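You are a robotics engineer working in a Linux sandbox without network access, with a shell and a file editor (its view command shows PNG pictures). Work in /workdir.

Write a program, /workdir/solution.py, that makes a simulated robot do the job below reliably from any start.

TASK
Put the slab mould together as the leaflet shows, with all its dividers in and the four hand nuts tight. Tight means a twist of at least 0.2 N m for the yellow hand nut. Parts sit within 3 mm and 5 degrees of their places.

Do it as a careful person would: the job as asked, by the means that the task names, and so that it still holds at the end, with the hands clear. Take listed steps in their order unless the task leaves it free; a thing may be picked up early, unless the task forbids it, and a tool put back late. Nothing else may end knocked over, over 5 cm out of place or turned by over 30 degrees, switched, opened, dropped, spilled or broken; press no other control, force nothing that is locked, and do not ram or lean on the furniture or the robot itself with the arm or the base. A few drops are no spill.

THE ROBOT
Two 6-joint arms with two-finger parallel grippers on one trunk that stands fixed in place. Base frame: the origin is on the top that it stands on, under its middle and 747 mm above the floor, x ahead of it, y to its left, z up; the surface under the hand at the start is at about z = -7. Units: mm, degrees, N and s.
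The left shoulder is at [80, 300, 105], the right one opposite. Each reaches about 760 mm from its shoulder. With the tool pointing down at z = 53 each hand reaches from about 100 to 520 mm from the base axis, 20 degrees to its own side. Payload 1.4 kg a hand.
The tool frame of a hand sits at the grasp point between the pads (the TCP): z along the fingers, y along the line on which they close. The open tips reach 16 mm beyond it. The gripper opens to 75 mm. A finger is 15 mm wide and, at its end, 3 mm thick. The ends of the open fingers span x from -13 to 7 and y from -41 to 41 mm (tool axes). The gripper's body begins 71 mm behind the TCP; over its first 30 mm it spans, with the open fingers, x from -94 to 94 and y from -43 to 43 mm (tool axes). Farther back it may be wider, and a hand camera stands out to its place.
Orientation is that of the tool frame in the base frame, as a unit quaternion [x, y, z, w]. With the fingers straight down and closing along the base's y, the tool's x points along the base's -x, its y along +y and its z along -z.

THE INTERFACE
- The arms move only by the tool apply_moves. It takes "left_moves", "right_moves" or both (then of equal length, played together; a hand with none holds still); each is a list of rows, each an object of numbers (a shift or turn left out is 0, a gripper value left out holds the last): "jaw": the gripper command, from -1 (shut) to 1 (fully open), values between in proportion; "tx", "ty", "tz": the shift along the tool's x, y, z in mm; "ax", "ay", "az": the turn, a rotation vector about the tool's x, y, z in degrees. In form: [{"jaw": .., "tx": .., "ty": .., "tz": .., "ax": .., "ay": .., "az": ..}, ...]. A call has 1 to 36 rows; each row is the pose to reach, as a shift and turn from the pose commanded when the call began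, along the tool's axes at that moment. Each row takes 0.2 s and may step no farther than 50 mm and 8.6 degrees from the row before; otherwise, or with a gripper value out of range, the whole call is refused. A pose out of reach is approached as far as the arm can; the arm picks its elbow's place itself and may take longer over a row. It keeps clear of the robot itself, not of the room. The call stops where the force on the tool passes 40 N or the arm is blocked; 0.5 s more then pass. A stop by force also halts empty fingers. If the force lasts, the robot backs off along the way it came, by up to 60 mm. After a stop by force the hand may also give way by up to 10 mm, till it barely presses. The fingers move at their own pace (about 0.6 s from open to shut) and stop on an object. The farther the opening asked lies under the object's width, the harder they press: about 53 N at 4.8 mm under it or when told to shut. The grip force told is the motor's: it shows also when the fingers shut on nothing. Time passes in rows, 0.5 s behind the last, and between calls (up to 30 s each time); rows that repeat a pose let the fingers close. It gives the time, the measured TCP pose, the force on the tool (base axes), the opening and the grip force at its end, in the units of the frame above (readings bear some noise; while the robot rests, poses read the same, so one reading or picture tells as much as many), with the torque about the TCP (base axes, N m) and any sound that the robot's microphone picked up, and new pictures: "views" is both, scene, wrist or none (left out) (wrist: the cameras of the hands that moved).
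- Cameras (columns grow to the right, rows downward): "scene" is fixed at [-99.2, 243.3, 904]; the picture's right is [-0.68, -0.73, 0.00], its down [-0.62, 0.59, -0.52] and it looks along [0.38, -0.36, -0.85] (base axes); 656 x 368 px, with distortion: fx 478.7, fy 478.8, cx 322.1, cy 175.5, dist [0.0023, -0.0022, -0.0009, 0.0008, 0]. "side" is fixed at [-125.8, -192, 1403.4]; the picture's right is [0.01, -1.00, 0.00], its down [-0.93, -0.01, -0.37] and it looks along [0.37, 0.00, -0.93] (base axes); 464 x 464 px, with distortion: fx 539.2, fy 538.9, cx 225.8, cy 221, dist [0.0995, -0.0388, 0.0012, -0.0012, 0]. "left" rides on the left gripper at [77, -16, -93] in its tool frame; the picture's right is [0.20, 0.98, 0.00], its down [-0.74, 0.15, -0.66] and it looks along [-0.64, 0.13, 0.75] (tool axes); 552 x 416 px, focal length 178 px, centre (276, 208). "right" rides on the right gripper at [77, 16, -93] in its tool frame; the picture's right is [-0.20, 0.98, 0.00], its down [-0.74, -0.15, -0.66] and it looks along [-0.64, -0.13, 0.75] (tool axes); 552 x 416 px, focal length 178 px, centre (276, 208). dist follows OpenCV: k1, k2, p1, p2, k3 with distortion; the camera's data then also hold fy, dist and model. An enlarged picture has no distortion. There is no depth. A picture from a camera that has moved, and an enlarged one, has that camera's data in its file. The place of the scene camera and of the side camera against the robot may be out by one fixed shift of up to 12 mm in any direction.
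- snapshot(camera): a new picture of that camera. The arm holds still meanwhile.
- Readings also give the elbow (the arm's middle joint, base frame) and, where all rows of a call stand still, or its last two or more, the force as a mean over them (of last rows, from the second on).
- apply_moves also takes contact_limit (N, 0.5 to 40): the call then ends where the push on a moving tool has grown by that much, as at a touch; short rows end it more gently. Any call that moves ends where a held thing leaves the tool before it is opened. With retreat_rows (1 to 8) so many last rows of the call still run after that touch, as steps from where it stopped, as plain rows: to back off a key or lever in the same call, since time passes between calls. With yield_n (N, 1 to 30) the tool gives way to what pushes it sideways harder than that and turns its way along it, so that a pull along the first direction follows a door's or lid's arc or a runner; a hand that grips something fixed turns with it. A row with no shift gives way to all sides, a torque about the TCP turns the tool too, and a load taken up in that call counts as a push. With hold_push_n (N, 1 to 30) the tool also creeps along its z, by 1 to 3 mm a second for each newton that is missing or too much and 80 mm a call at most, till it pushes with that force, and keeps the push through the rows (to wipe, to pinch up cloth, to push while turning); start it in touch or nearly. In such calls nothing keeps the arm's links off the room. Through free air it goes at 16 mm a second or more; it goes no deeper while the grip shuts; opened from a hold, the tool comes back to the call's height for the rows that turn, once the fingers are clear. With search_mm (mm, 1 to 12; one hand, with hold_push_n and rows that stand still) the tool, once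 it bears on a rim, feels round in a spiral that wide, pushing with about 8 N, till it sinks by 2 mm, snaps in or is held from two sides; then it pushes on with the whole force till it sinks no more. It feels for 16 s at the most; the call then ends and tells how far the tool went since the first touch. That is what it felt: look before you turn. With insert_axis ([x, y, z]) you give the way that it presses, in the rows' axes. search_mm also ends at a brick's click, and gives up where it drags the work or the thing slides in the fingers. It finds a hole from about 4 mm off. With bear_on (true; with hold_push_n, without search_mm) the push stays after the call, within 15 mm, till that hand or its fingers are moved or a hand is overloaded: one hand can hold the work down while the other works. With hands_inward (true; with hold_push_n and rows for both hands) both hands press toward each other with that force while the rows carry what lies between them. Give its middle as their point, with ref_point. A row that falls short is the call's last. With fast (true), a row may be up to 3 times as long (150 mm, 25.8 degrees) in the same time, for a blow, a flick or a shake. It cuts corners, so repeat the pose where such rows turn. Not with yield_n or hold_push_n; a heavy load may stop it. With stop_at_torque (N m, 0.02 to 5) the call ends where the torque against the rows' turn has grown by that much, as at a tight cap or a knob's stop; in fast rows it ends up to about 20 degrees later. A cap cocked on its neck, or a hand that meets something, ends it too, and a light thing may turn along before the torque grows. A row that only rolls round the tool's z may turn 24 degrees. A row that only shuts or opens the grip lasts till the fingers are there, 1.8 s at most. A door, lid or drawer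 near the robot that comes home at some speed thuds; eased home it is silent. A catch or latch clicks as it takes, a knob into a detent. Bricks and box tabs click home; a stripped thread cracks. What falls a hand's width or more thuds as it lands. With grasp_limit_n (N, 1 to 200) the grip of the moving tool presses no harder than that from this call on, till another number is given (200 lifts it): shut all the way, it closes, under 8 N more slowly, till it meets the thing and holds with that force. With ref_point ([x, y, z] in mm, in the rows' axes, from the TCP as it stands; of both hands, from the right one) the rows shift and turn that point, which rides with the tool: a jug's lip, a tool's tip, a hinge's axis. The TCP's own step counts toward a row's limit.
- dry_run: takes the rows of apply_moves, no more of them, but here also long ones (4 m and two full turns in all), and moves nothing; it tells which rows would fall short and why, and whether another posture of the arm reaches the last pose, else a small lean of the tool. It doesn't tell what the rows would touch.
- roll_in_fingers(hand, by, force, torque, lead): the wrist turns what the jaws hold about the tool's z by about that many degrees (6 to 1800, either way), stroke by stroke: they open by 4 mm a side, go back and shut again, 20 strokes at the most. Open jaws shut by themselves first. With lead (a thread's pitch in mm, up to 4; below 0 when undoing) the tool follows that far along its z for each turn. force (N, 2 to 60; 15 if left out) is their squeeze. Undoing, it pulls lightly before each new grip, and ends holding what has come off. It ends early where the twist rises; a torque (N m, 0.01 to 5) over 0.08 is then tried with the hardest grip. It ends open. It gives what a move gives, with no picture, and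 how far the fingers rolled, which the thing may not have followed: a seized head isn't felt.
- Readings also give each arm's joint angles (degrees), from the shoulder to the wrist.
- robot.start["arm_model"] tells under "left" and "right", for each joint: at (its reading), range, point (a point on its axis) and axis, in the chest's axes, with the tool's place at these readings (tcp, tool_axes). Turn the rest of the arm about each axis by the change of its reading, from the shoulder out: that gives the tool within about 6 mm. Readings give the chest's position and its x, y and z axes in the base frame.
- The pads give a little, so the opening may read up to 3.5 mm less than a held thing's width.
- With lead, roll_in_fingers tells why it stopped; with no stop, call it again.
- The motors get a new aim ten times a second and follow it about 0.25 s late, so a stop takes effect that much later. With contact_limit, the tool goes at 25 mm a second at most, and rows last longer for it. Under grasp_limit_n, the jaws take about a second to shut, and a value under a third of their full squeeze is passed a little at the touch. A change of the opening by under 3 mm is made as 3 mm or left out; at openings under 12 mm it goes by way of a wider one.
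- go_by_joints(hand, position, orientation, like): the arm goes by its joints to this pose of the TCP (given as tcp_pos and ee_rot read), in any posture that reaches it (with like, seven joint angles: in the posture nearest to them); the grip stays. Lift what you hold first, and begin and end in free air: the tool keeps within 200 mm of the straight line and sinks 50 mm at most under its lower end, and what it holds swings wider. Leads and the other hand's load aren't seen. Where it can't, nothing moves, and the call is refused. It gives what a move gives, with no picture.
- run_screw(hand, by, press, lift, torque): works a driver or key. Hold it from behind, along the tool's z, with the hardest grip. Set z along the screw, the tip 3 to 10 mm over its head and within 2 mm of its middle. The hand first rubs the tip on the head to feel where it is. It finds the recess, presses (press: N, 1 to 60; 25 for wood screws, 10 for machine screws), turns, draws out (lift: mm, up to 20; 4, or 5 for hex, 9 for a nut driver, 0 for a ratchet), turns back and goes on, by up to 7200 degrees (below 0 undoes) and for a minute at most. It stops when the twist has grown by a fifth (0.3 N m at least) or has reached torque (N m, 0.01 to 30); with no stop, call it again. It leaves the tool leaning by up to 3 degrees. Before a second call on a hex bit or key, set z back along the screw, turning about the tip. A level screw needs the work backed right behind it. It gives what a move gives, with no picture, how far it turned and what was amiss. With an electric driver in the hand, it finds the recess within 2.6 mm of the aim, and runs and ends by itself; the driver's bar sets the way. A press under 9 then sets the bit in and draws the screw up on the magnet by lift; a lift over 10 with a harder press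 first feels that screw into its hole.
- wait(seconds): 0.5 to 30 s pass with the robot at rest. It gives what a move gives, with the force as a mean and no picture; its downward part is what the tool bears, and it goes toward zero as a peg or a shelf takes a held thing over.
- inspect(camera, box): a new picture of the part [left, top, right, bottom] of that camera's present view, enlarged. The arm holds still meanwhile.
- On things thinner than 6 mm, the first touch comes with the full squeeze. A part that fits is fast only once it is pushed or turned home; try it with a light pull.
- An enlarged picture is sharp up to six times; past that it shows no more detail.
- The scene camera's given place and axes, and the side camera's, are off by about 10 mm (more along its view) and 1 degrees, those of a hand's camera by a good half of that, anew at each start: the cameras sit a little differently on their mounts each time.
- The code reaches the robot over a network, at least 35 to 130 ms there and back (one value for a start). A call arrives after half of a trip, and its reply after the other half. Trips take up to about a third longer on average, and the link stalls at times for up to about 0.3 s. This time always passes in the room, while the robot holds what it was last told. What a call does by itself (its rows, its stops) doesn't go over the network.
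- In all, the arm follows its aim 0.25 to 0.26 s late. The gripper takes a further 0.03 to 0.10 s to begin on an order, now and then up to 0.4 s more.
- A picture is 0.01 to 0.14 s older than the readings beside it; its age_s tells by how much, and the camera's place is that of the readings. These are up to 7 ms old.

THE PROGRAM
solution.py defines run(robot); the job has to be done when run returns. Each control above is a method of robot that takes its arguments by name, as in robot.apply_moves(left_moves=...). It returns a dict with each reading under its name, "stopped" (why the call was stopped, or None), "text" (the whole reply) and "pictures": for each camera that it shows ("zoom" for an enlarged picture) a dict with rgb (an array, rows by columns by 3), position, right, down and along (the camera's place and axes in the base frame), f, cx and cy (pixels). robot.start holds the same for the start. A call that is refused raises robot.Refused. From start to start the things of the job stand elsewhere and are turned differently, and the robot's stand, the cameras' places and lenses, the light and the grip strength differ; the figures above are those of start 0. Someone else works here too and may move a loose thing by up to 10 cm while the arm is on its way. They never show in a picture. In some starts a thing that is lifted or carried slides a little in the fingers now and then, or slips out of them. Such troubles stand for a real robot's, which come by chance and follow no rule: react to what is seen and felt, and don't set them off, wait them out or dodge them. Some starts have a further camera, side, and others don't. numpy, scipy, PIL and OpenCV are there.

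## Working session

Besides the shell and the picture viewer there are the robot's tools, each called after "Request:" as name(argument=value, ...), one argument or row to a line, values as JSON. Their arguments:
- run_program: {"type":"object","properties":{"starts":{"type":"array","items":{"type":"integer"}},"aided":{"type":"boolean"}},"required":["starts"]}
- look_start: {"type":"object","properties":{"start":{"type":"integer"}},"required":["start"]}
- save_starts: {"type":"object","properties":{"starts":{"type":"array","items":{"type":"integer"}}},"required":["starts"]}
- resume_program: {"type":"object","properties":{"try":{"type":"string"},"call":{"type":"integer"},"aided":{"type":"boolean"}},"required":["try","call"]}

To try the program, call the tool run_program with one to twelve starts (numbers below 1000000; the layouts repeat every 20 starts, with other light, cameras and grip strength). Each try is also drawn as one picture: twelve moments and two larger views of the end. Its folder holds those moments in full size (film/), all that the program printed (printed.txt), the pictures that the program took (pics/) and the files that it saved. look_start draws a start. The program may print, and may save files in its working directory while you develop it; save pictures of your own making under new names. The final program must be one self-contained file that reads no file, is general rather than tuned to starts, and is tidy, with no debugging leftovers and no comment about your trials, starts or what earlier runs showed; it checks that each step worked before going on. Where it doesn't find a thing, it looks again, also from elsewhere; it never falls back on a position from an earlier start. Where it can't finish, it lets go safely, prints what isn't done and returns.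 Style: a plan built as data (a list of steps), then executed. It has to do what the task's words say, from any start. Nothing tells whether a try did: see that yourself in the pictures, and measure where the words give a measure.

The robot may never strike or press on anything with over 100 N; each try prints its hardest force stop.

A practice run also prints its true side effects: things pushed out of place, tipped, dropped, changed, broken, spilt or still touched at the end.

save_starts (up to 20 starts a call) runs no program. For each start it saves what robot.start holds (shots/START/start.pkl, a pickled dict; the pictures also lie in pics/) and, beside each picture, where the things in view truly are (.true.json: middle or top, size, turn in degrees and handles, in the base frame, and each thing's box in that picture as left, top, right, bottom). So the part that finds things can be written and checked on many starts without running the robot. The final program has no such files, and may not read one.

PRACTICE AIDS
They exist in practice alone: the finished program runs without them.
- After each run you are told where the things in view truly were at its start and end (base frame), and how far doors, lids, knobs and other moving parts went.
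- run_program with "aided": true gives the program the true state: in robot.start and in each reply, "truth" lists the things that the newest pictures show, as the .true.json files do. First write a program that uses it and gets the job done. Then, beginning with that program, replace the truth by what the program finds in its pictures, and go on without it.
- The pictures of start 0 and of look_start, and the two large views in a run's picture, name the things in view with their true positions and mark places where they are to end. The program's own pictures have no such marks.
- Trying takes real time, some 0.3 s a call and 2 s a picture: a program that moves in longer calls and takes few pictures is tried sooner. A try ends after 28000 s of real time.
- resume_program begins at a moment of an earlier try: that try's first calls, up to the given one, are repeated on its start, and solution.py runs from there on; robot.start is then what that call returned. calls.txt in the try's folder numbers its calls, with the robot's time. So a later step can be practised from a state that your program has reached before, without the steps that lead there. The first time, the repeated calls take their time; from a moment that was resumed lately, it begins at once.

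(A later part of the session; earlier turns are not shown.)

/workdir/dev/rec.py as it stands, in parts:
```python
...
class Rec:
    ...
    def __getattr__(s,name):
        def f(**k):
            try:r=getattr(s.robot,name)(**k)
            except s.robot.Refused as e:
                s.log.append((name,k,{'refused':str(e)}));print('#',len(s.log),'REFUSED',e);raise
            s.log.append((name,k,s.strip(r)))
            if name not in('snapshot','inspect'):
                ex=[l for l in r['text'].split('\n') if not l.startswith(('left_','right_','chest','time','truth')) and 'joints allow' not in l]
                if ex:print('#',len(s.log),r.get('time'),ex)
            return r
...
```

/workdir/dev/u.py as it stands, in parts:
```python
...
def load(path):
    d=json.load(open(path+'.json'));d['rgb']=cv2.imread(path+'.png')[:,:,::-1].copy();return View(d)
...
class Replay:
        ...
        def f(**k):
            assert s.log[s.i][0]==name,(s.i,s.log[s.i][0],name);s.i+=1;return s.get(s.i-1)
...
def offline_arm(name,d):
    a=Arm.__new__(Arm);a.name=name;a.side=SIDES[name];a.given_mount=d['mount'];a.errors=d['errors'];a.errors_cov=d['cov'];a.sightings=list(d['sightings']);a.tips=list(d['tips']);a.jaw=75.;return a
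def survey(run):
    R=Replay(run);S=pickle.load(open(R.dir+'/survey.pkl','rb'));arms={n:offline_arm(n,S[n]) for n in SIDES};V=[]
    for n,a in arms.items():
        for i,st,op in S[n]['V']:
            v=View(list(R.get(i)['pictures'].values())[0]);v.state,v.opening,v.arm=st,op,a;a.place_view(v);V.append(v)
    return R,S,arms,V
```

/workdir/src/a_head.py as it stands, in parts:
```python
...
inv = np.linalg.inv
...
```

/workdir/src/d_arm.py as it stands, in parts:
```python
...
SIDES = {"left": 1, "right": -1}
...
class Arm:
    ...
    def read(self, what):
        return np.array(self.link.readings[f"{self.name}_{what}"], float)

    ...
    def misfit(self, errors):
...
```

Request:
run_program(
  starts=[0,2,6,8,12,14,16,17],
)

```text
start 0: the program ran to its end; ended at 143 s after 141 calls; force stops 0; side effects: none; picture: runs/011_start0/film.png
truly, at the start (base frame, mm): long mould wall middle [295.0, -516.0, 25.0], turned -8.0 degrees; short mould wall middle [307.0, -432.0, 25.0], turned -8.0 degrees; long mould wall middle [301.0, -474.0, 25.0], turned -8.0 degrees; short mould wall middle [462.0, -169.0, 17.0], turned -88.0 degrees; long divider middle [352.0, 179.0, 21.0], turned -1.0 degrees; long divider middle [352.0, 147.0, 21.0], turned -1.0 degrees; short divider middle [352.0, 115.0, 21.0], turned -1.0 degrees; short divider middle [351.0, 83.0, 21.0], turned -1.0 degrees; short divider middle [351.0, 51.0, 21.0], turned -1.0 degrees; short divider middle [351.0, 19.0, 21.0], turned -1.0 degrees; clamp bar middle [344.0, -581.0, -1.0], turned -3.0 degrees; clamp bar middle [309.0, -671.0, -1.0], turned 168.0 degrees; yellow hand nut middle [656.0, 122.0, 0.0], turned 48.0 degrees; yellow hand nut middle [534.0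, 135.0, 0.0], turned -132.0 degrees; yellow hand nut middle [102.0, 86.0, 0.0], turned 29.0 degrees; yellow hand nut middle [166.0, 179.0, 0.0], turned -8.0 degrees
truly, at the end (base frame, mm): long mould wall middle [295.0, -516.0, 25.0], turned -8.0 degrees; short mould wall middle [307.0, -432.0, 25.0], turned -8.0 degrees; long mould wall middle [301.0, -474.0, 25.0], turned -8.0 degrees; short mould wall middle [462.0, -169.0, 17.0], turned -88.0 degrees; long divider middle [352.0, 179.0, 21.0], turned -1.0 degrees; long divider middle [352.0, 147.0, 21.0], turned -1.0 degrees; short divider middle [352.0, 115.0, 21.0], turned -1.0 degrees; short divider middle [351.0, 83.0, 21.0], turned -1.0 degrees; short divider middle [351.0, 51.0, 21.0], turned -1.0 degrees; short divider middle [351.0, 19.0, 21.0], turned -1.0 degrees; clamp bar middle [344.0, -581.0, -1.0], turned -3.0 degrees; clamp bar middle [309.0, -671.0, -1.0], turned 168.0 degrees; yellow hand nut middle [656.0, 122.0, 0.0], turned 48.0 degrees; yellow hand nut middle [534.0, 135.0, 0.0], turned -132.0 degrees; yellow hand nut middle [102.0, 86.0, 0.0], turned 29.0 degrees; yellow hand nut middle [166.0, 179.0, 0.0], turned -8.0 degrees
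plate [ 280.84 -171.46] 87.67218098541426
left 11 2 [-9.04 17.94  0.67  0.49 -0.27 -0.03  0.05  0.13 -0.78  0.51 -2.2   5.78 -3.65  6.75  5.7   0.42  0.21 -0.1 ] 
 tips [-0.86  0.06  1.63 -0.58] chi [ 1.32  2.12  1.72  3.96  5.74  3.35 12.68  2.88  0.94  2.69  7.37]
right 11 2 [-40.71  10.38   4.73  -0.18  -0.22  -0.17  -0.22  -0.23   0.26  -6.47  -0.52  -3.06   5.92   1.7   10.99   0.17  -0.34   0.23] 
 tips [-1.08 -0.06  0.91  0.12] chi [4.65 2.12 3.24 9.81 4.15 2.45 2.57 2.7  5.37 3.22 2.04]
real s 107 cpu 5 calls 141

start 2: the program ran to its end; ended at 144 s after 141 calls; force stops 0; side effects: none; picture: runs/011_start2/film.png
truly, at the start (base frame, mm): long mould wall middle [332.0, -410.0, 28.0], turned 2.0 degrees; short mould wall middle [329.0, -326.0, 28.0], turned 2.0 degrees; long mould wall middle [331.0, -368.0, 28.0], turned 2.0 degrees; short mould wall middle [327.0, -284.0, 28.0], turned 2.0 degrees; long divider middle [311.0, 335.0, 24.0], turned 36.0 degrees; long divider middle [330.0, 309.0, 24.0], turned 36.0 degrees; short divider middle [348.0, 283.0, 24.0], turned 36.0 degrees; short divider middle [367.0, 257.0, 24.0], turned 36.0 degrees; short divider middle [386.0, 231.0, 24.0], turned 36.0 degrees; short divider middle [404.0, 205.0, 24.0], turned 36.0 degrees; clamp bar middle [373.0, -621.0, 2.0], turned 175.0 degrees; clamp bar middle [385.0, -496.0, 2.0], turned -4.0 degrees; yellow hand nut middle [643.0, 308.0, 3.0], turned 31.0 degrees; yellow hand nut middle [571.0, 209.0, 3.0], turned -161.0 degrees; yellow hand nut middle [508.0, 339.0, 3.0], turned -26.0 degrees; yellow hand nut middle [159.0, 466.0, 3.0], turned 87.0 degrees
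truly, at the end (base frame, mm): long mould wall middle [332.0, -410.0, 28.0], turned 2.0 degrees; short mould wall middle [329.0, -326.0, 28.0], turned 2.0 degrees; long mould wall middle [331.0, -368.0, 28.0], turned 2.0 degrees; short mould wall middle [327.0, -284.0, 28.0], turned 2.0 degrees; long divider middle [311.0, 335.0, 24.0], turned 36.0 degrees; long divider middle [330.0, 309.0, 24.0], turned 36.0 degrees; short divider middle [348.0, 283.0, 24.0], turned 36.0 degrees; short divider middle [367.0, 257.0, 24.0], turned 36.0 degrees; short divider middle [386.0, 231.0, 24.0], turned 36.0 degrees; short divider middle [404.0, 205.0, 24.0], turned 36.0 degrees; clamp bar middle [373.0, -621.0, 2.0], turned 175.0 degrees; clamp bar middle [385.0, -496.0, 2.0], turned -4.0 degrees; yellow hand nut middle [643.0, 308.0, 3.0], turned 31.0 degrees; yellow hand nut middle [571.0, 209.0, 3.0], turned -161.0 degrees; yellow hand nut middle [508.0, 339.0, 3.0], turned -26.0 degrees; yellow hand nut middle [159.0, 466.0, 3.0], turned 87.0 degrees
plate [281.37 -56.87] 89.23723520624893
left 11 2 [-10.32   6.58  -3.82   0.57  -0.69   0.39  -0.37   0.47  -0.59   2.51  -1.09   0.99   0.85  -1.18 -18.23   0.35   0.24   0.18] 
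 tips [-0.07  0.76  0.67 -0.44] chi [3.75 2.2  2.17 5.98 3.01 3.01 1.63 3.34 1.06 0.43 7.06]
right 11 2 [-14.09   4.67  -4.54  -0.19  -1.08   0.18   0.13   0.69  -0.71   0.78  -0.41   0.35   1.21  -0.09  -5.05   0.33  -0.23   0.08] 
 tips [-0.28 -0.54 -0.05  0.35] chi [ 2.8   1.82  1.28  1.91  2.67  3.89  1.52 10.75  1.53  1.29  2.03]
real s 107 cpu 6 calls 141

start 6: the program ran to its end; ended at 144 s after 141 calls; force stops 0; side effects: none; picture: runs/011_start6/film.png
truly, at the start (base frame, mm): long mould wall middle [367.0, -356.0, 27.0], turned -10.0 degrees; short mould wall middle [487.0, -41.0, 19.0], turned -88.0 degrees; long mould wall middle [374.0, -315.0, 27.0], turned -10.0 degrees; short mould wall middle [388.0, -232.0, 27.0], turned -10.0 degrees; long divider middle [428.0, 394.0, 22.0], turned -17.0 degrees; long divider middle [419.0, 364.0, 22.0], turned -17.0 degrees; short divider middle [409.0, 333.0, 22.0], turned -17.0 degrees; short divider middle [400.0, 302.0, 22.0], turned -17.0 degrees; short divider middle [391.0, 272.0, 22.0], turned -17.0 degrees; short divider middle [382.0, 241.0, 22.0], turned -17.0 degrees; clamp bar middle [359.0, -422.0, 1.0], turned -6.0 degrees; clamp bar middle [346.0, -556.0, 1.0], turned 17.0 degrees; yellow hand nut middle [229.0, 323.0, 1.0], turned -174.0 degrees; yellow hand nut middle [649.0, 290.0, 1.0], turned -77.0 degrees; yellow hand nut middle [513.0, 535.0, 1.0], turned -123.0 degrees; yellow hand nut middle [509.0, 149.0, 1.0], turned -175.0 degrees
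truly, at the end (base frame, mm): long mould wall middle [367.0, -356.0, 27.0], turned -10.0 degrees; short mould wall middle [487.0, -41.0, 19.0], turned -88.0 degrees; long mould wall middle [374.0, -315.0, 27.0], turned -10.0 degrees; short mould wall middle [388.0, -232.0, 27.0], turned -10.0 degrees; long divider middle [428.0, 394.0, 22.0], turned -17.0 degrees; long divider middle [419.0, 364.0, 22.0], turned -17.0 degrees; short divider middle [409.0, 333.0, 22.0], turned -17.0 degrees; short divider middle [400.0, 302.0, 22.0], turned -17.0 degrees; short divider middle [391.0, 272.0, 22.0], turned -17.0 degrees; short divider middle [382.0, 241.0, 22.0], turned -17.0 degrees; clamp bar middle [359.0, -422.0, 1.0], turned -6.0 degrees; clamp bar middle [346.0, -556.0, 1.0], turned 17.0 degrees; yellow hand nut middle [229.0, 323.0, 1.0], turned -174.0 degrees; yellow hand nut middle [649.0, 290.0, 1.0], turned -77.0 degrees; yellow hand nut middle [513.0, 535.0, 1.0], turned -123.0 degrees; yellow hand nut middle [509.0, 149.0, 1.0], turned -175.0 degrees
plate [344.57  -6.21] 83.12152817313068
left 11 2 [ 3.12 -2.34 -2.88 -0.06 -0.56 -0.63  0.59  0.11 -0.69  0.76  3.57 -3.03  1.38  7.59  5.28 -0.65 -0.16 -0.35] 
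 tips [-0.22  0.5   1.06 -0.85] chi [1.   1.74 2.29 3.4  0.9  1.4  1.77 3.1  2.31 8.28 8.01]
right 11 2 [-18.64  -2.12  -0.45  -0.57   0.09  -0.22  -0.39  -0.35  -0.82  -2.77  -1.27   6.24   5.79   4.56  -2.96   0.51  -0.54  -0.35] 
 tips [-0.37 -0.59 -0.21  0.67] chi [1.37 3.92 1.   1.97 1.33 0.54 8.79 2.92 0.75 0.16 3.41]
real s 108 cpu 5 calls 141

start 8: the program ran to its end; ended at 146 s after 141 calls; force stops 0; side effects: none; picture: runs/011_start8/film.png
truly, at the start (base frame, mm): long mould wall middle [372.0, -448.0, 27.0], turned 3.0 degrees; short mould wall middle [367.0, -364.0, 27.0], turned 3.0 degrees; long mould wall middle [369.0, -406.0, 27.0], turned 3.0 degrees; short mould wall middle [472.0, -247.0, 19.0], turned -77.0 degrees; long divider middle [392.0, 258.0, 23.0], turned -4.0 degrees; long divider middle [390.0, 226.0, 23.0], turned -4.0 degrees; short divider middle [388.0, 194.0, 23.0], turned -4.0 degrees; short divider middle [386.0, 162.0, 23.0], turned -4.0 degrees; short divider middle [384.0, 130.0, 23.0], turned -4.0 degrees; short divider middle [382.0, 98.0, 23.0], turned -4.0 degrees; clamp bar middle [387.0, -514.0, 1.0], turned 3.0 degrees; clamp bar middle [284.0, -608.0, 1.0], turned 3.0 degrees; yellow hand nut middle [130.0, 181.0, 2.0], turned -6.0 degrees; yellow hand nut middle [409.0, 390.0, 2.0], turned 34.0 degrees; yellow hand nut middle [206.0, 300.0, 2.0], turned 105.0 degrees; yellow hand nut middle [211.0, 350.0, 2.0], turned -161.0 degrees
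truly, at the end (base frame, mm): long mould wall middle [372.0, -448.0, 27.0], turned 3.0 degrees; short mould wall middle [367.0, -364.0, 27.0], turned 3.0 degrees; long mould wall middle [369.0, -406.0, 27.0], turned 3.0 degrees; short mould wall middle [472.0, -247.0, 19.0], turned -77.0 degrees; long divider middle [392.0, 258.0, 23.0], turned -4.0 degrees; long divider middle [390.0, 226.0, 23.0], turned -4.0 degrees; short divider middle [388.0, 194.0, 23.0], turned -4.0 degrees; short divider middle [386.0, 162.0, 23.0], turned -4.0 degrees; short divider middle [384.0, 130.0, 23.0], turned -4.0 degrees; short divider middle [382.0, 98.0, 23.0], turned -4.0 degrees; clamp bar middle [387.0, -514.0, 1.0], turned 3.0 degrees; clamp bar middle [284.0, -608.0, 1.0], turned 3.0 degrees; yellow hand nut middle [130.0, 181.0, 2.0], turned -6.0 degrees; yellow hand nut middle [409.0, 390.0, 2.0], turned 34.0 degrees; yellow hand nut middle [206.0, 300.0, 2.0], turned 105.0 degrees; yellow hand nut middle [211.0, 350.0, 2.0], turned -161.0 degrees
plate [337.41 -90.34] 92.0059174426058
left 11 2 [18.22 31.16 -2.05  0.39 -0.72 -0.06 -0.18  0.54 -0.83  0.57 -1.52  3.34 -3.42  0.62 -1.47 -0.3  -0.43 -0.39] 
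 tips [-0.2   0.62  0.94 -0.55] chi [3.9  9.   1.12 3.53 3.74 6.88 1.74 3.27 2.77 1.46 1.94]
right 11 2 [ 8.06 24.36 -1.94 -0.49 -0.48 -0.59 -0.74  0.03 -0.49 -1.27 -3.46 -0.87  0.14  2.3   6.55  0.14 -0.59 -0.03] 
 tips [-0.65  0.06  0.73 -0.18] chi [1.73 4.8  3.02 2.88 1.96 3.25 1.7  1.19 3.18 0.96 1.44]
real s 107 cpu 5 calls 141

start 12: the program ran to its end; ended at 146 s after 141 calls; force stops 0; side effects: none; picture: runs/011_start12/film.png
truly, at the start (base frame, mm): long mould wall middle [419.0, -469.0, 23.0], turned 10.0 degrees; short mould wall middle [405.0, -386.0, 23.0], turned 10.0 degrees; long mould wall middle [412.0, -428.0, 23.0], turned 10.0 degrees; short mould wall middle [512.0, -253.0, 15.0], turned -101.0 degrees; long divider middle [333.0, 261.0, 18.0], turned 4.0 degrees; long divider middle [335.0, 230.0, 18.0], turned 4.0 degrees; short divider middle [337.0, 198.0, 18.0], turned 4.0 degrees; short divider middle [340.0, 166.0, 18.0], turned 4.0 degrees; short divider middle [342.0, 134.0, 18.0], turned 4.0 degrees; short divider middle [345.0, 102.0, 18.0], turned 4.0 degrees; clamp bar middle [443.0, -537.0, -3.0], turned 4.0 degrees; clamp bar middle [328.0, -625.0, -3.0], turned -163.0 degrees; yellow hand nut middle [325.0, 362.0, -3.0], turned -167.0 degrees; yellow hand nut middle [510.0, 335.0, -3.0], turned 49.0 degrees; yellow hand nut middle [533.0, 177.0, -3.0], turned -81.0 degrees; yellow hand nut middle [101.0, 139.0, -3.0], turned 177.0 degrees
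truly, at the end (base frame, mm): long mould wall middle [419.0, -469.0, 23.0], turned 10.0 degrees; short mould wall middle [405.0, -386.0, 23.0], turned 10.0 degrees; long mould wall middle [412.0, -428.0, 23.0], turned 10.0 degrees; short mould wall middle [512.0, -253.0, 15.0], turned -101.0 degrees; long divider middle [333.0, 261.0, 18.0], turned 4.0 degrees; long divider middle [335.0, 230.0, 18.0], turned 4.0 degrees; short divider middle [337.0, 198.0, 18.0], turned 4.0 degrees; short divider middle [340.0, 166.0, 18.0], turned 4.0 degrees; short divider middle [342.0, 134.0, 18.0], turned 4.0 degrees; short divider middle [345.0, 102.0, 18.0], turned 4.0 degrees; clamp bar middle [443.0, -537.0, -3.0], turned 4.0 degrees; clamp bar middle [328.0, -625.0, -3.0], turned -163.0 degrees; yellow hand nut middle [325.0, 362.0, -3.0], turned -167.0 degrees; yellow hand nut middle [510.0, 335.0, -3.0], turned 49.0 degrees; yellow hand nut middle [533.0, 177.0, -3.0], turned -81.0 degrees; yellow hand nut middle [101.0, 139.0, -3.0], turned 177.0 degrees
plate [ 319.17 -127.55] 96.70171562334428
left 11 2 [-13.22  15.27   2.04   0.49  -0.63   0.12  -0.17   0.4   -0.27   2.83  -2.17   2.     0.85   4.24  -5.61  -0.07   0.33   0.06] 
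 tips [ 0.24  0.06 -0.12 -0.41] chi [ 2.95 11.48 13.51  4.9   3.96  0.64  2.41 12.83  3.1   3.45 11.86]
right 11 2 [-13.47  13.66  -0.2   -0.33  -1.26  -0.32  -0.3    0.93  -0.4    3.41  -1.14  -6.59  -1.03  -2.6    0.24  -0.16   0.37   0.43] 
 tips [-0.76 -0.31  0.42  0.17] chi [4.41 2.5  2.1  0.54 0.62 8.85 0.89 2.69 3.46 1.84 5.92]
real s 108 cpu 5 calls 141

start 14: the program ran to its end; ended at 154 s after 141 calls; force stops 0; side effects: none; picture: runs/011_start14/film.png
truly, at the start (base frame, mm): long mould wall middle [382.0, -276.0, 24.0], turned 15.0 degrees; short mould wall middle [361.0, -194.0, 24.0], turned 15.0 degrees; long mould wall middle [432.0, -219.0, 24.0], turned -165.0 degrees; short mould wall middle [350.0, -154.0, 24.0], turned 15.0 degrees; long divider middle [321.0, 445.0, 20.0], turned 7.0 degrees; long divider middle [325.0, 413.0, 20.0], turned 7.0 degrees; short divider middle [328.0, 381.0, 20.0], turned 7.0 degrees; short divider middle [332.0, 350.0, 20.0], turned 7.0 degrees; short divider middle [336.0, 318.0, 20.0], turned 7.0 degrees; short divider middle [339.0, 286.0, 20.0], turned 7.0 degrees; clamp bar middle [462.0, -438.0, -2.0], turned 179.0 degrees; clamp bar middle [462.0, -353.0, -2.0], turned -3.0 degrees; yellow hand nut middle [328.0, 531.0, -1.0], turned 177.0 degrees; yellow hand nut middle [164.0, 345.0, -1.0], turned -91.0 degrees; yellow hand nut middle [125.0, 492.0, -1.0], turned 13.0 degrees; yellow hand nut middle [502.0, 368.0, -1.0], turned -167.0 degrees
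truly, at the end (base frame, mm): long mould wall middle [382.0, -276.0, 24.0], turned 15.0 degrees; short mould wall middle [361.0, -194.0, 24.0], turned 15.0 degrees; long mould wall middle [432.0, -219.0, 24.0], turned -165.0 degrees; short mould wall middle [350.0, -154.0, 24.0], turned 15.0 degrees; long divider middle [321.0, 445.0, 20.0], turned 7.0 degrees; long divider middle [325.0, 413.0, 20.0], turned 7.0 degrees; short divider middle [328.0, 381.0, 20.0], turned 7.0 degrees; short divider middle [332.0, 350.0, 20.0], turned 7.0 degrees; short divider middle [336.0, 318.0, 20.0], turned 7.0 degrees; short divider middle [339.0, 286.0, 20.0], turned 7.0 degrees; clamp bar middle [462.0, -438.0, -2.0], turned 179.0 degrees; clamp bar middle [462.0, -353.0, -2.0], turned -3.0 degrees; yellow hand nut middle [328.0, 531.0, -1.0], turned 177.0 degrees; yellow hand nut middle [164.0, 345.0, -1.0], turned -91.0 degrees; yellow hand nut middle [125.0, 492.0, -1.0], turned 13.0 degrees; yellow hand nut middle [502.0, 368.0, -1.0], turned -167.0 degrees
6331656009364
# 10 13.1 ['head pan, tilt: [11.4, 57.3]']
# 13 16.2 ['head pan, tilt: [11.4, 57.3]']
# 16 20.6 ['head pan, tilt: [11.4, 57.3]']
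# 19 23.7 ['head pan, tilt: [11.4, 57.3]']
# 22 28.2 ['head pan, tilt: [11.4, 57.3]']
# 25 32.5 ['head pan, tilt: [11.4, 57.3]']
# 28 36.8 ['head pan, tilt: [11.4, 57.3]']
# 31 41.5 ['head pan, tilt: [11.4, 57.3]']
# 34 44.8 ['head pan, tilt: [11.4, 57.3]']
# 37 50.7 ['head pan, tilt: [11.4, 57.3]']
# 40 55.8 ['head pan, tilt: [11.4, 57.3]']
left 11 2 [-2.09 -0.6   0.52  0.26 -0.74 -0.4   0.36  0.34 -0.27  2.14  2.37  0.66  0.9   6.31 -3.93  0.03  0.13  0.17] 
 tips [-0.25 -0.01  0.66 -0.33] chi [0.67 1.3  0.93 1.78 2.47 3.66 6.68 0.45 2.08 1.56 3.95]
# 44 57.5 ['head pan, tilt: [11.4, 57.3]']
# 45 60.2 ['head pan, tilt: [11.4, 57.3]']
# 48 62.2 ['head pan, tilt: [11.4, 57.3]']
# 51 64.2 ['head pan, tilt: [11.4, 57.3]']
# 54 66.2 ['head pan, tilt: [11.4, 57.3]']
# 57 68.2 ['head pan, tilt: [11.4, 57.3]']
# 60 70.2 ['head pan, tilt: [11.4, 57.3]']
# 63 72.4 ['head pan, tilt: [11.4, 57.3]']
# 66 74.8 ['head pan, tilt: [11.4, 57.3]']
# 69 77.2 ['head pan, tilt: [11.4, 57.3]']
# 72 79.6 ['head pan, tilt: [11.4, 57.3]']
# 75 84.0 ['head pan, tilt: [11.4, 57.3]']
# 76 87.9 ['head pan, tilt: [11.4, 57.3]']
# 79 92.1 ['head pan, tilt: [11.4, 57.3]']
# 82 96.0 ['head pan, tilt: [11.4, 57.3]']
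# 85 99.3 ['head pan, tilt: [11.4, 57.3]']
# 88 102.2 ['head pan, tilt: [11.4, 57.3]']
# 91 106.9 ['head pan, tilt: [11.4, 57.3]']
# 94 112.0 ['head pan, tilt: [11.4, 57.3]']
# 97 117.5 ['head pan, tilt: [11.4, 57.3]']
# 100 120.3 ['head pan, tilt: [11.4, 57.3]']
# 103 123.8 ['head pan, tilt: [11.4, 57.3]']
# 106 126.2 ['head pan, tilt: [11.4, 57.3]']
right 11 2 [-20.22   0.73   3.69  -0.18  -0.33  -0.1   -0.16  -0.05  -0.14  -1.99   0.27   2.3    0.77   0.94  -1.16  -0.05   0.12  -0.26] 
 tips [-0.46 -0.43 -0.29  0.75] chi [3.88 3.35 0.37 2.29 4.15 1.28 3.72 3.1  1.25 1.54 4.18]
# 110 128.0 ['head pan, tilt: [11.4, 57.3]']
# 111 129.6 ['head pan, tilt: [11.4, 57.3]']
# 114 131.6 ['head pan, tilt: [11.4, 57.3]']
# 117 133.6 ['head pan, tilt: [11.4, 57.3]']
# 120 135.6 ['head pan, tilt: [11.4, 57.3]']
# 123 137.6 ['head pan, tilt: [11.4, 57.3]']
# 126 139.6 ['head pan, tilt: [11.4, 57.3]']
# 129 141.8 ['head pan, tilt: [11.4, 57.3]']
# 132 144.3 ['head pan, tilt: [11.4, 57.3]']
# 135 146.7 ['head pan, tilt: [11.4, 57.3]']
# 138 149.1 ['head pan, tilt: [11.4, 57.3]']
# 141 153.5 ['head pan, tilt: [11.4, 57.3]']
real s 110 cpu 5 calls 141

start 16: the program ran to its end; ended at 139 s after 141 calls; force stops 0; side effects: none; picture: runs/011_start16/film.png
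truly, at the start (base frame, mm): long mould wall middle [315.0, -290.0, 25.0], turned -8.0 degrees; short mould wall middle [327.0, -207.0, 25.0], turned -8.0 degrees; long mould wall middle [321.0, -249.0, 25.0], turned -8.0 degrees; short mould wall middle [332.0, -165.0, 25.0], turned -8.0 degrees; long divider middle [352.0, 441.0, 21.0], turned -1.0 degrees; long divider middle [352.0, 409.0, 21.0], turned -1.0 degrees; short divider middle [351.0, 377.0, 21.0], turned -1.0 degrees; short divider middle [351.0, 345.0, 21.0], turned -1.0 degrees; short divider middle [351.0, 313.0, 21.0], turned -1.0 degrees; short divider middle [351.0, 281.0, 21.0], turned -1.0 degrees; clamp bar middle [330.0, -460.0, -1.0], turned -15.0 degrees; clamp bar middle [409.0, -347.0, -1.0], turned -180.0 degrees; yellow hand nut middle [560.0, 331.0, -1.0], turned 56.0 degrees; yellow hand nut middle [529.0, 518.0, -1.0], turned -13.0 degrees; yellow hand nut middle [182.0, 478.0, -1.0], turned -28.0 degrees; yellow hand nut middle [209.0, 385.0, -1.0], turned 93.0 degrees
truly, at the end (base frame, mm): long mould wall middle [315.0, -290.0, 25.0], turned -8.0 degrees; short mould wall middle [327.0, -207.0, 25.0], turned -8.0 degrees; long mould wall middle [321.0, -249.0, 25.0], turned -8.0 degrees; short mould wall middle [332.0, -165.0, 25.0], turned -8.0 degrees; long divider middle [352.0, 441.0, 21.0], turned -1.0 degrees; long divider middle [352.0, 409.0, 21.0], turned -1.0 degrees; short divider middle [351.0, 377.0, 21.0], turned -1.0 degrees; short divider middle [351.0, 345.0, 21.0], turned -1.0 degrees; short divider middle [351.0, 313.0, 21.0], turned -1.0 degrees; short divider middle [351.0, 281.0, 21.0], turned -1.0 degrees; clamp bar middle [330.0, -460.0,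 -1.0], turned -15.0 degrees; clamp bar middle [409.0, -347.0, -1.0], turned -180.0 degrees; yellow hand nut middle [560.0, 331.0, -1.0], turned 56.0 degrees; yellow hand nut middle [529.0, 518.0, -1.0], turned -13.0 degrees; yellow hand nut middle [182.0, 478.0, -1.0], turned -28.0 degrees; yellow hand nut middle [209.0, 385.0, -1.0], turned 93.0 degrees
plate [276.82  64.69] 90.39231051759238
left 11 2 [-11.26  -9.66   3.47   0.32  -0.66   0.09   0.1    0.46  -0.18  -2.05   0.57  -2.04  -0.04   6.7   -5.26   0.37   0.33   0.38] 
 tips [-0.02  0.78  0.77 -0.5 ] chi [0.87 2.9  3.29 8.28 3.12 3.15 0.95 3.96 2.61 1.12 2.03]
right 11 2 [ 5.55 -4.66 -2.49 -0.38 -0.52  0.06 -0.11  0.03 -0.71  2.96  0.45  0.02 -0.64 -1.65 -6.54 -0.25  0.18 -0.42] 
 tips [-0.52  0.17  0.23 -0.14] chi [1.33 2.12 1.23 3.75 4.34 2.69 1.05 4.71 2.22 5.2  2.3 ]
real s 106 cpu 5 calls 141

start 17: the program ran to its end; ended at 158 s after 153 calls; force stops 0; side effects: none; picture: runs/011_start17/film.png
truly, at the start (base frame, mm): long mould wall middle [457.0, -432.0, 26.0], turned 7.0 degrees; short mould wall middle [447.0, -349.0, 26.0], turned 7.0 degrees; long mould wall middle [452.0, -391.0, 26.0], turned 7.0 degrees; short mould wall middle [442.0, -307.0, 26.0], turned 7.0 degrees; long divider middle [344.0, 255.0, 22.0], turned -4.0 degrees; long divider middle [342.0, 223.0, 22.0], turned -4.0 degrees; short divider middle [340.0, 191.0, 22.0], turned -4.0 degrees; short divider middle [338.0, 159.0, 22.0], turned -4.0 degrees; short divider middle [336.0, 127.0, 22.0], turned -4.0 degrees; short divider middle [334.0, 95.0, 22.0], turned -4.0 degrees; clamp bar middle [401.0, -513.0, 0.0], turned 11.0 degrees; clamp bar middle [417.0, -662.0, 0.0], turned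 179.0 degrees; yellow hand nut middle [361.0, 467.0, 1.0], turned 90.0 degrees; yellow hand nut middle [538.0, 221.0, 1.0], turned 82.0 degrees; yellow hand nut middle [342.0, 379.0, 1.0], turned -23.0 degrees; yellow hand nut middle [149.0, 204.0, 1.0], turned -157.0 degrees
truly, at the end (base frame, mm): long mould wall middle [457.0, -432.0, 26.0], turned 7.0 degrees; short mould wall middle [447.0, -349.0, 26.0], turned 7.0 degrees; long mould wall middle [452.0, -391.0, 26.0], turned 7.0 degrees; short mould wall middle [442.0, -307.0, 26.0], turned 7.0 degrees; long divider middle [344.0, 255.0, 22.0], turned -4.0 degrees; long divider middle [342.0, 223.0, 22.0], turned -4.0 degrees; short divider middle [340.0, 191.0, 22.0], turned -4.0 degrees; short divider middle [338.0, 159.0, 22.0], turned -4.0 degrees; short divider middle [336.0, 127.0, 22.0], turned -4.0 degrees; short divider middle [334.0, 95.0, 22.0], turned -4.0 degrees; clamp bar middle [401.0, -513.0, 0.0], turned 11.0 degrees; clamp bar middle [417.0, -662.0, 0.0], turned 179.0 degrees; yellow hand nut middle [361.0, 467.0, 1.0], turned 90.0 degrees; yellow hand nut middle [538.0, 221.0, 1.0], turned 82.0 degrees; yellow hand nut middle [342.0, 379.0, 1.0], turned -23.0 degrees; yellow hand nut middle [149.0, 204.0, 1.0], turned -157.0 degrees
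plate [ 390.03 -135.92] 95.90885908768672
left 11 2 [ 76.   -15.55  -0.87   0.13  -0.49  -0.86   0.74   0.53  -0.61   2.81   2.3   -0.95  -0.1    1.71   0.28  -0.4   -0.57   0.59] 
 tips [ 0.28  0.61  1.11 -0.79] chi [ 1.74  0.93  0.91  6.86  4.31  3.28  1.41  1.64 13.71  3.6   5.86]
right 11 2 [ 78.46 -11.45  -5.47   0.49  -1.45  -0.46  -0.52   0.92  -0.11   5.48   0.95  -0.43  -0.84   4.13   2.38   0.2   -0.08   0.45] 
 tips [ 0.11 -0.33 -0.01 -0.09] chi [ 0.55  3.6   1.97  2.53  2.34  4.77  2.52  5.25  7.1   3.01 12.19]
real s 116 cpu 6 calls 153
```

```bash
cd /workdir && sed -i "s/'chest','time','truth'/'chest','time','truth','head'/" dev/rec.py && cat > tmp/t.py <<'E'
exec(open('/workdir/dev/u.py').read())
names='k2 k3 k4 k4roll k5 k5roll d1 d2 d3 d4 d5 d6 g4 g5 g2'.split()
data=[]
for run in sorted(glob.glob('runs/01[01]*')):
    S=pickle.load(open(run+'/survey.pkl','rb'))
    for n in SIDES:
        a=offline_arm(n,S[n]);base=list(a.sightings);F=[];prev=np.array([-60,-20,108,85,90,0.])
        if len(base)!=11: continue
        for st,_,_ in base:
            q=st[:6]+a.errors[6:12];s1,s2,s3=np.sin(np.radians([q[1],q[1]+q[2]-13.8,q[1]+q[2]+q[3]]));f=np.zeros((len(names),9))
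            f[0,1]=1.34*s3+4.8*s2+8.05*s1;f[1,2]=1.34*s3+4.8*s2;f[2,3]=1.34*s3;f[3,3]=np.cos(np.radians(q[5]));f[4,4]=np.sin(np.radians(q[4]-90));f[5,4]=np.sin(np.radians(q[5]))
            d=np.tanh((st[:6]-((prev+st[:6])/2-(0,8,0,0,0,0)))/1);prev=st[:6]
            for j in range(6):f[6+j,j]=d[j]
            f[12,3]=np.tanh(s3*20);f[13,4]=np.tanh(f[4,4]*20);f[14,1]=np.tanh(f[0,1])
            F.append(f)
        def fn(x):
            a.sightings=[(s[0]+x[18:]@f,s[1],s[2]) for s,f in zip(base,F)]
            return a.misfit(x[:18])
        x=np.r_[a.errors,np.zeros(len(names))];r=fn(x);J=np.array([fn(x+.01*e)-r for e in np.eye(len(x))]).T/.01
        P=np.eye(len(r))-J[:,:18]@np.linalg.pinv(J[:,:18]);data.append((P@J[:,18:],P@r))
A=np.vstack([d[0] for d in data]);r=np.concatenate([d[1] for d in data]);print(len(data),r@r)
for sel in ([0],[0,1,2],[0,1,2,3,4,5],list(range(14))):
    x=-np.linalg.lstsq(A[:,sel],r,rcond=None)[0];e=r+A[:,sel]@x;sd=np.sqrt(np.diag(inv(A[:,sel].T@A[:,sel])))
    print(round(e@e),' '.join(f'{names[i]}={v:.3f}±{s:.3f}' for i,v,s in zip(sel,x,sd)))
E
python3 tmp/t.py
```

```text
22 1010.8563273564708
884 k2=0.036±0.003
853 k2=0.041±0.003 k3=0.032±0.048 k4=0.273±0.062
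818 k2=0.047±0.004 k3=0.035±0.048 k4=0.292±0.064 k4roll=-0.058±0.026 k5=-0.283±0.052 k5roll=0.084±0.028
505 k2=0.039±0.004 k3=0.014±0.050 k4=0.150±0.075 k4roll=-0.011±0.027 k5=-0.249±0.095 k5roll=0.048±0.030 d1=-0.114±0.007 d2=-0.008±0.011 d3=-0.014±0.008 d4=-0.005±0.009 d5=-0.025±0.012 d6=-0.050±0.011 g4=0.124±0.024 g5=-0.052±0.024
```

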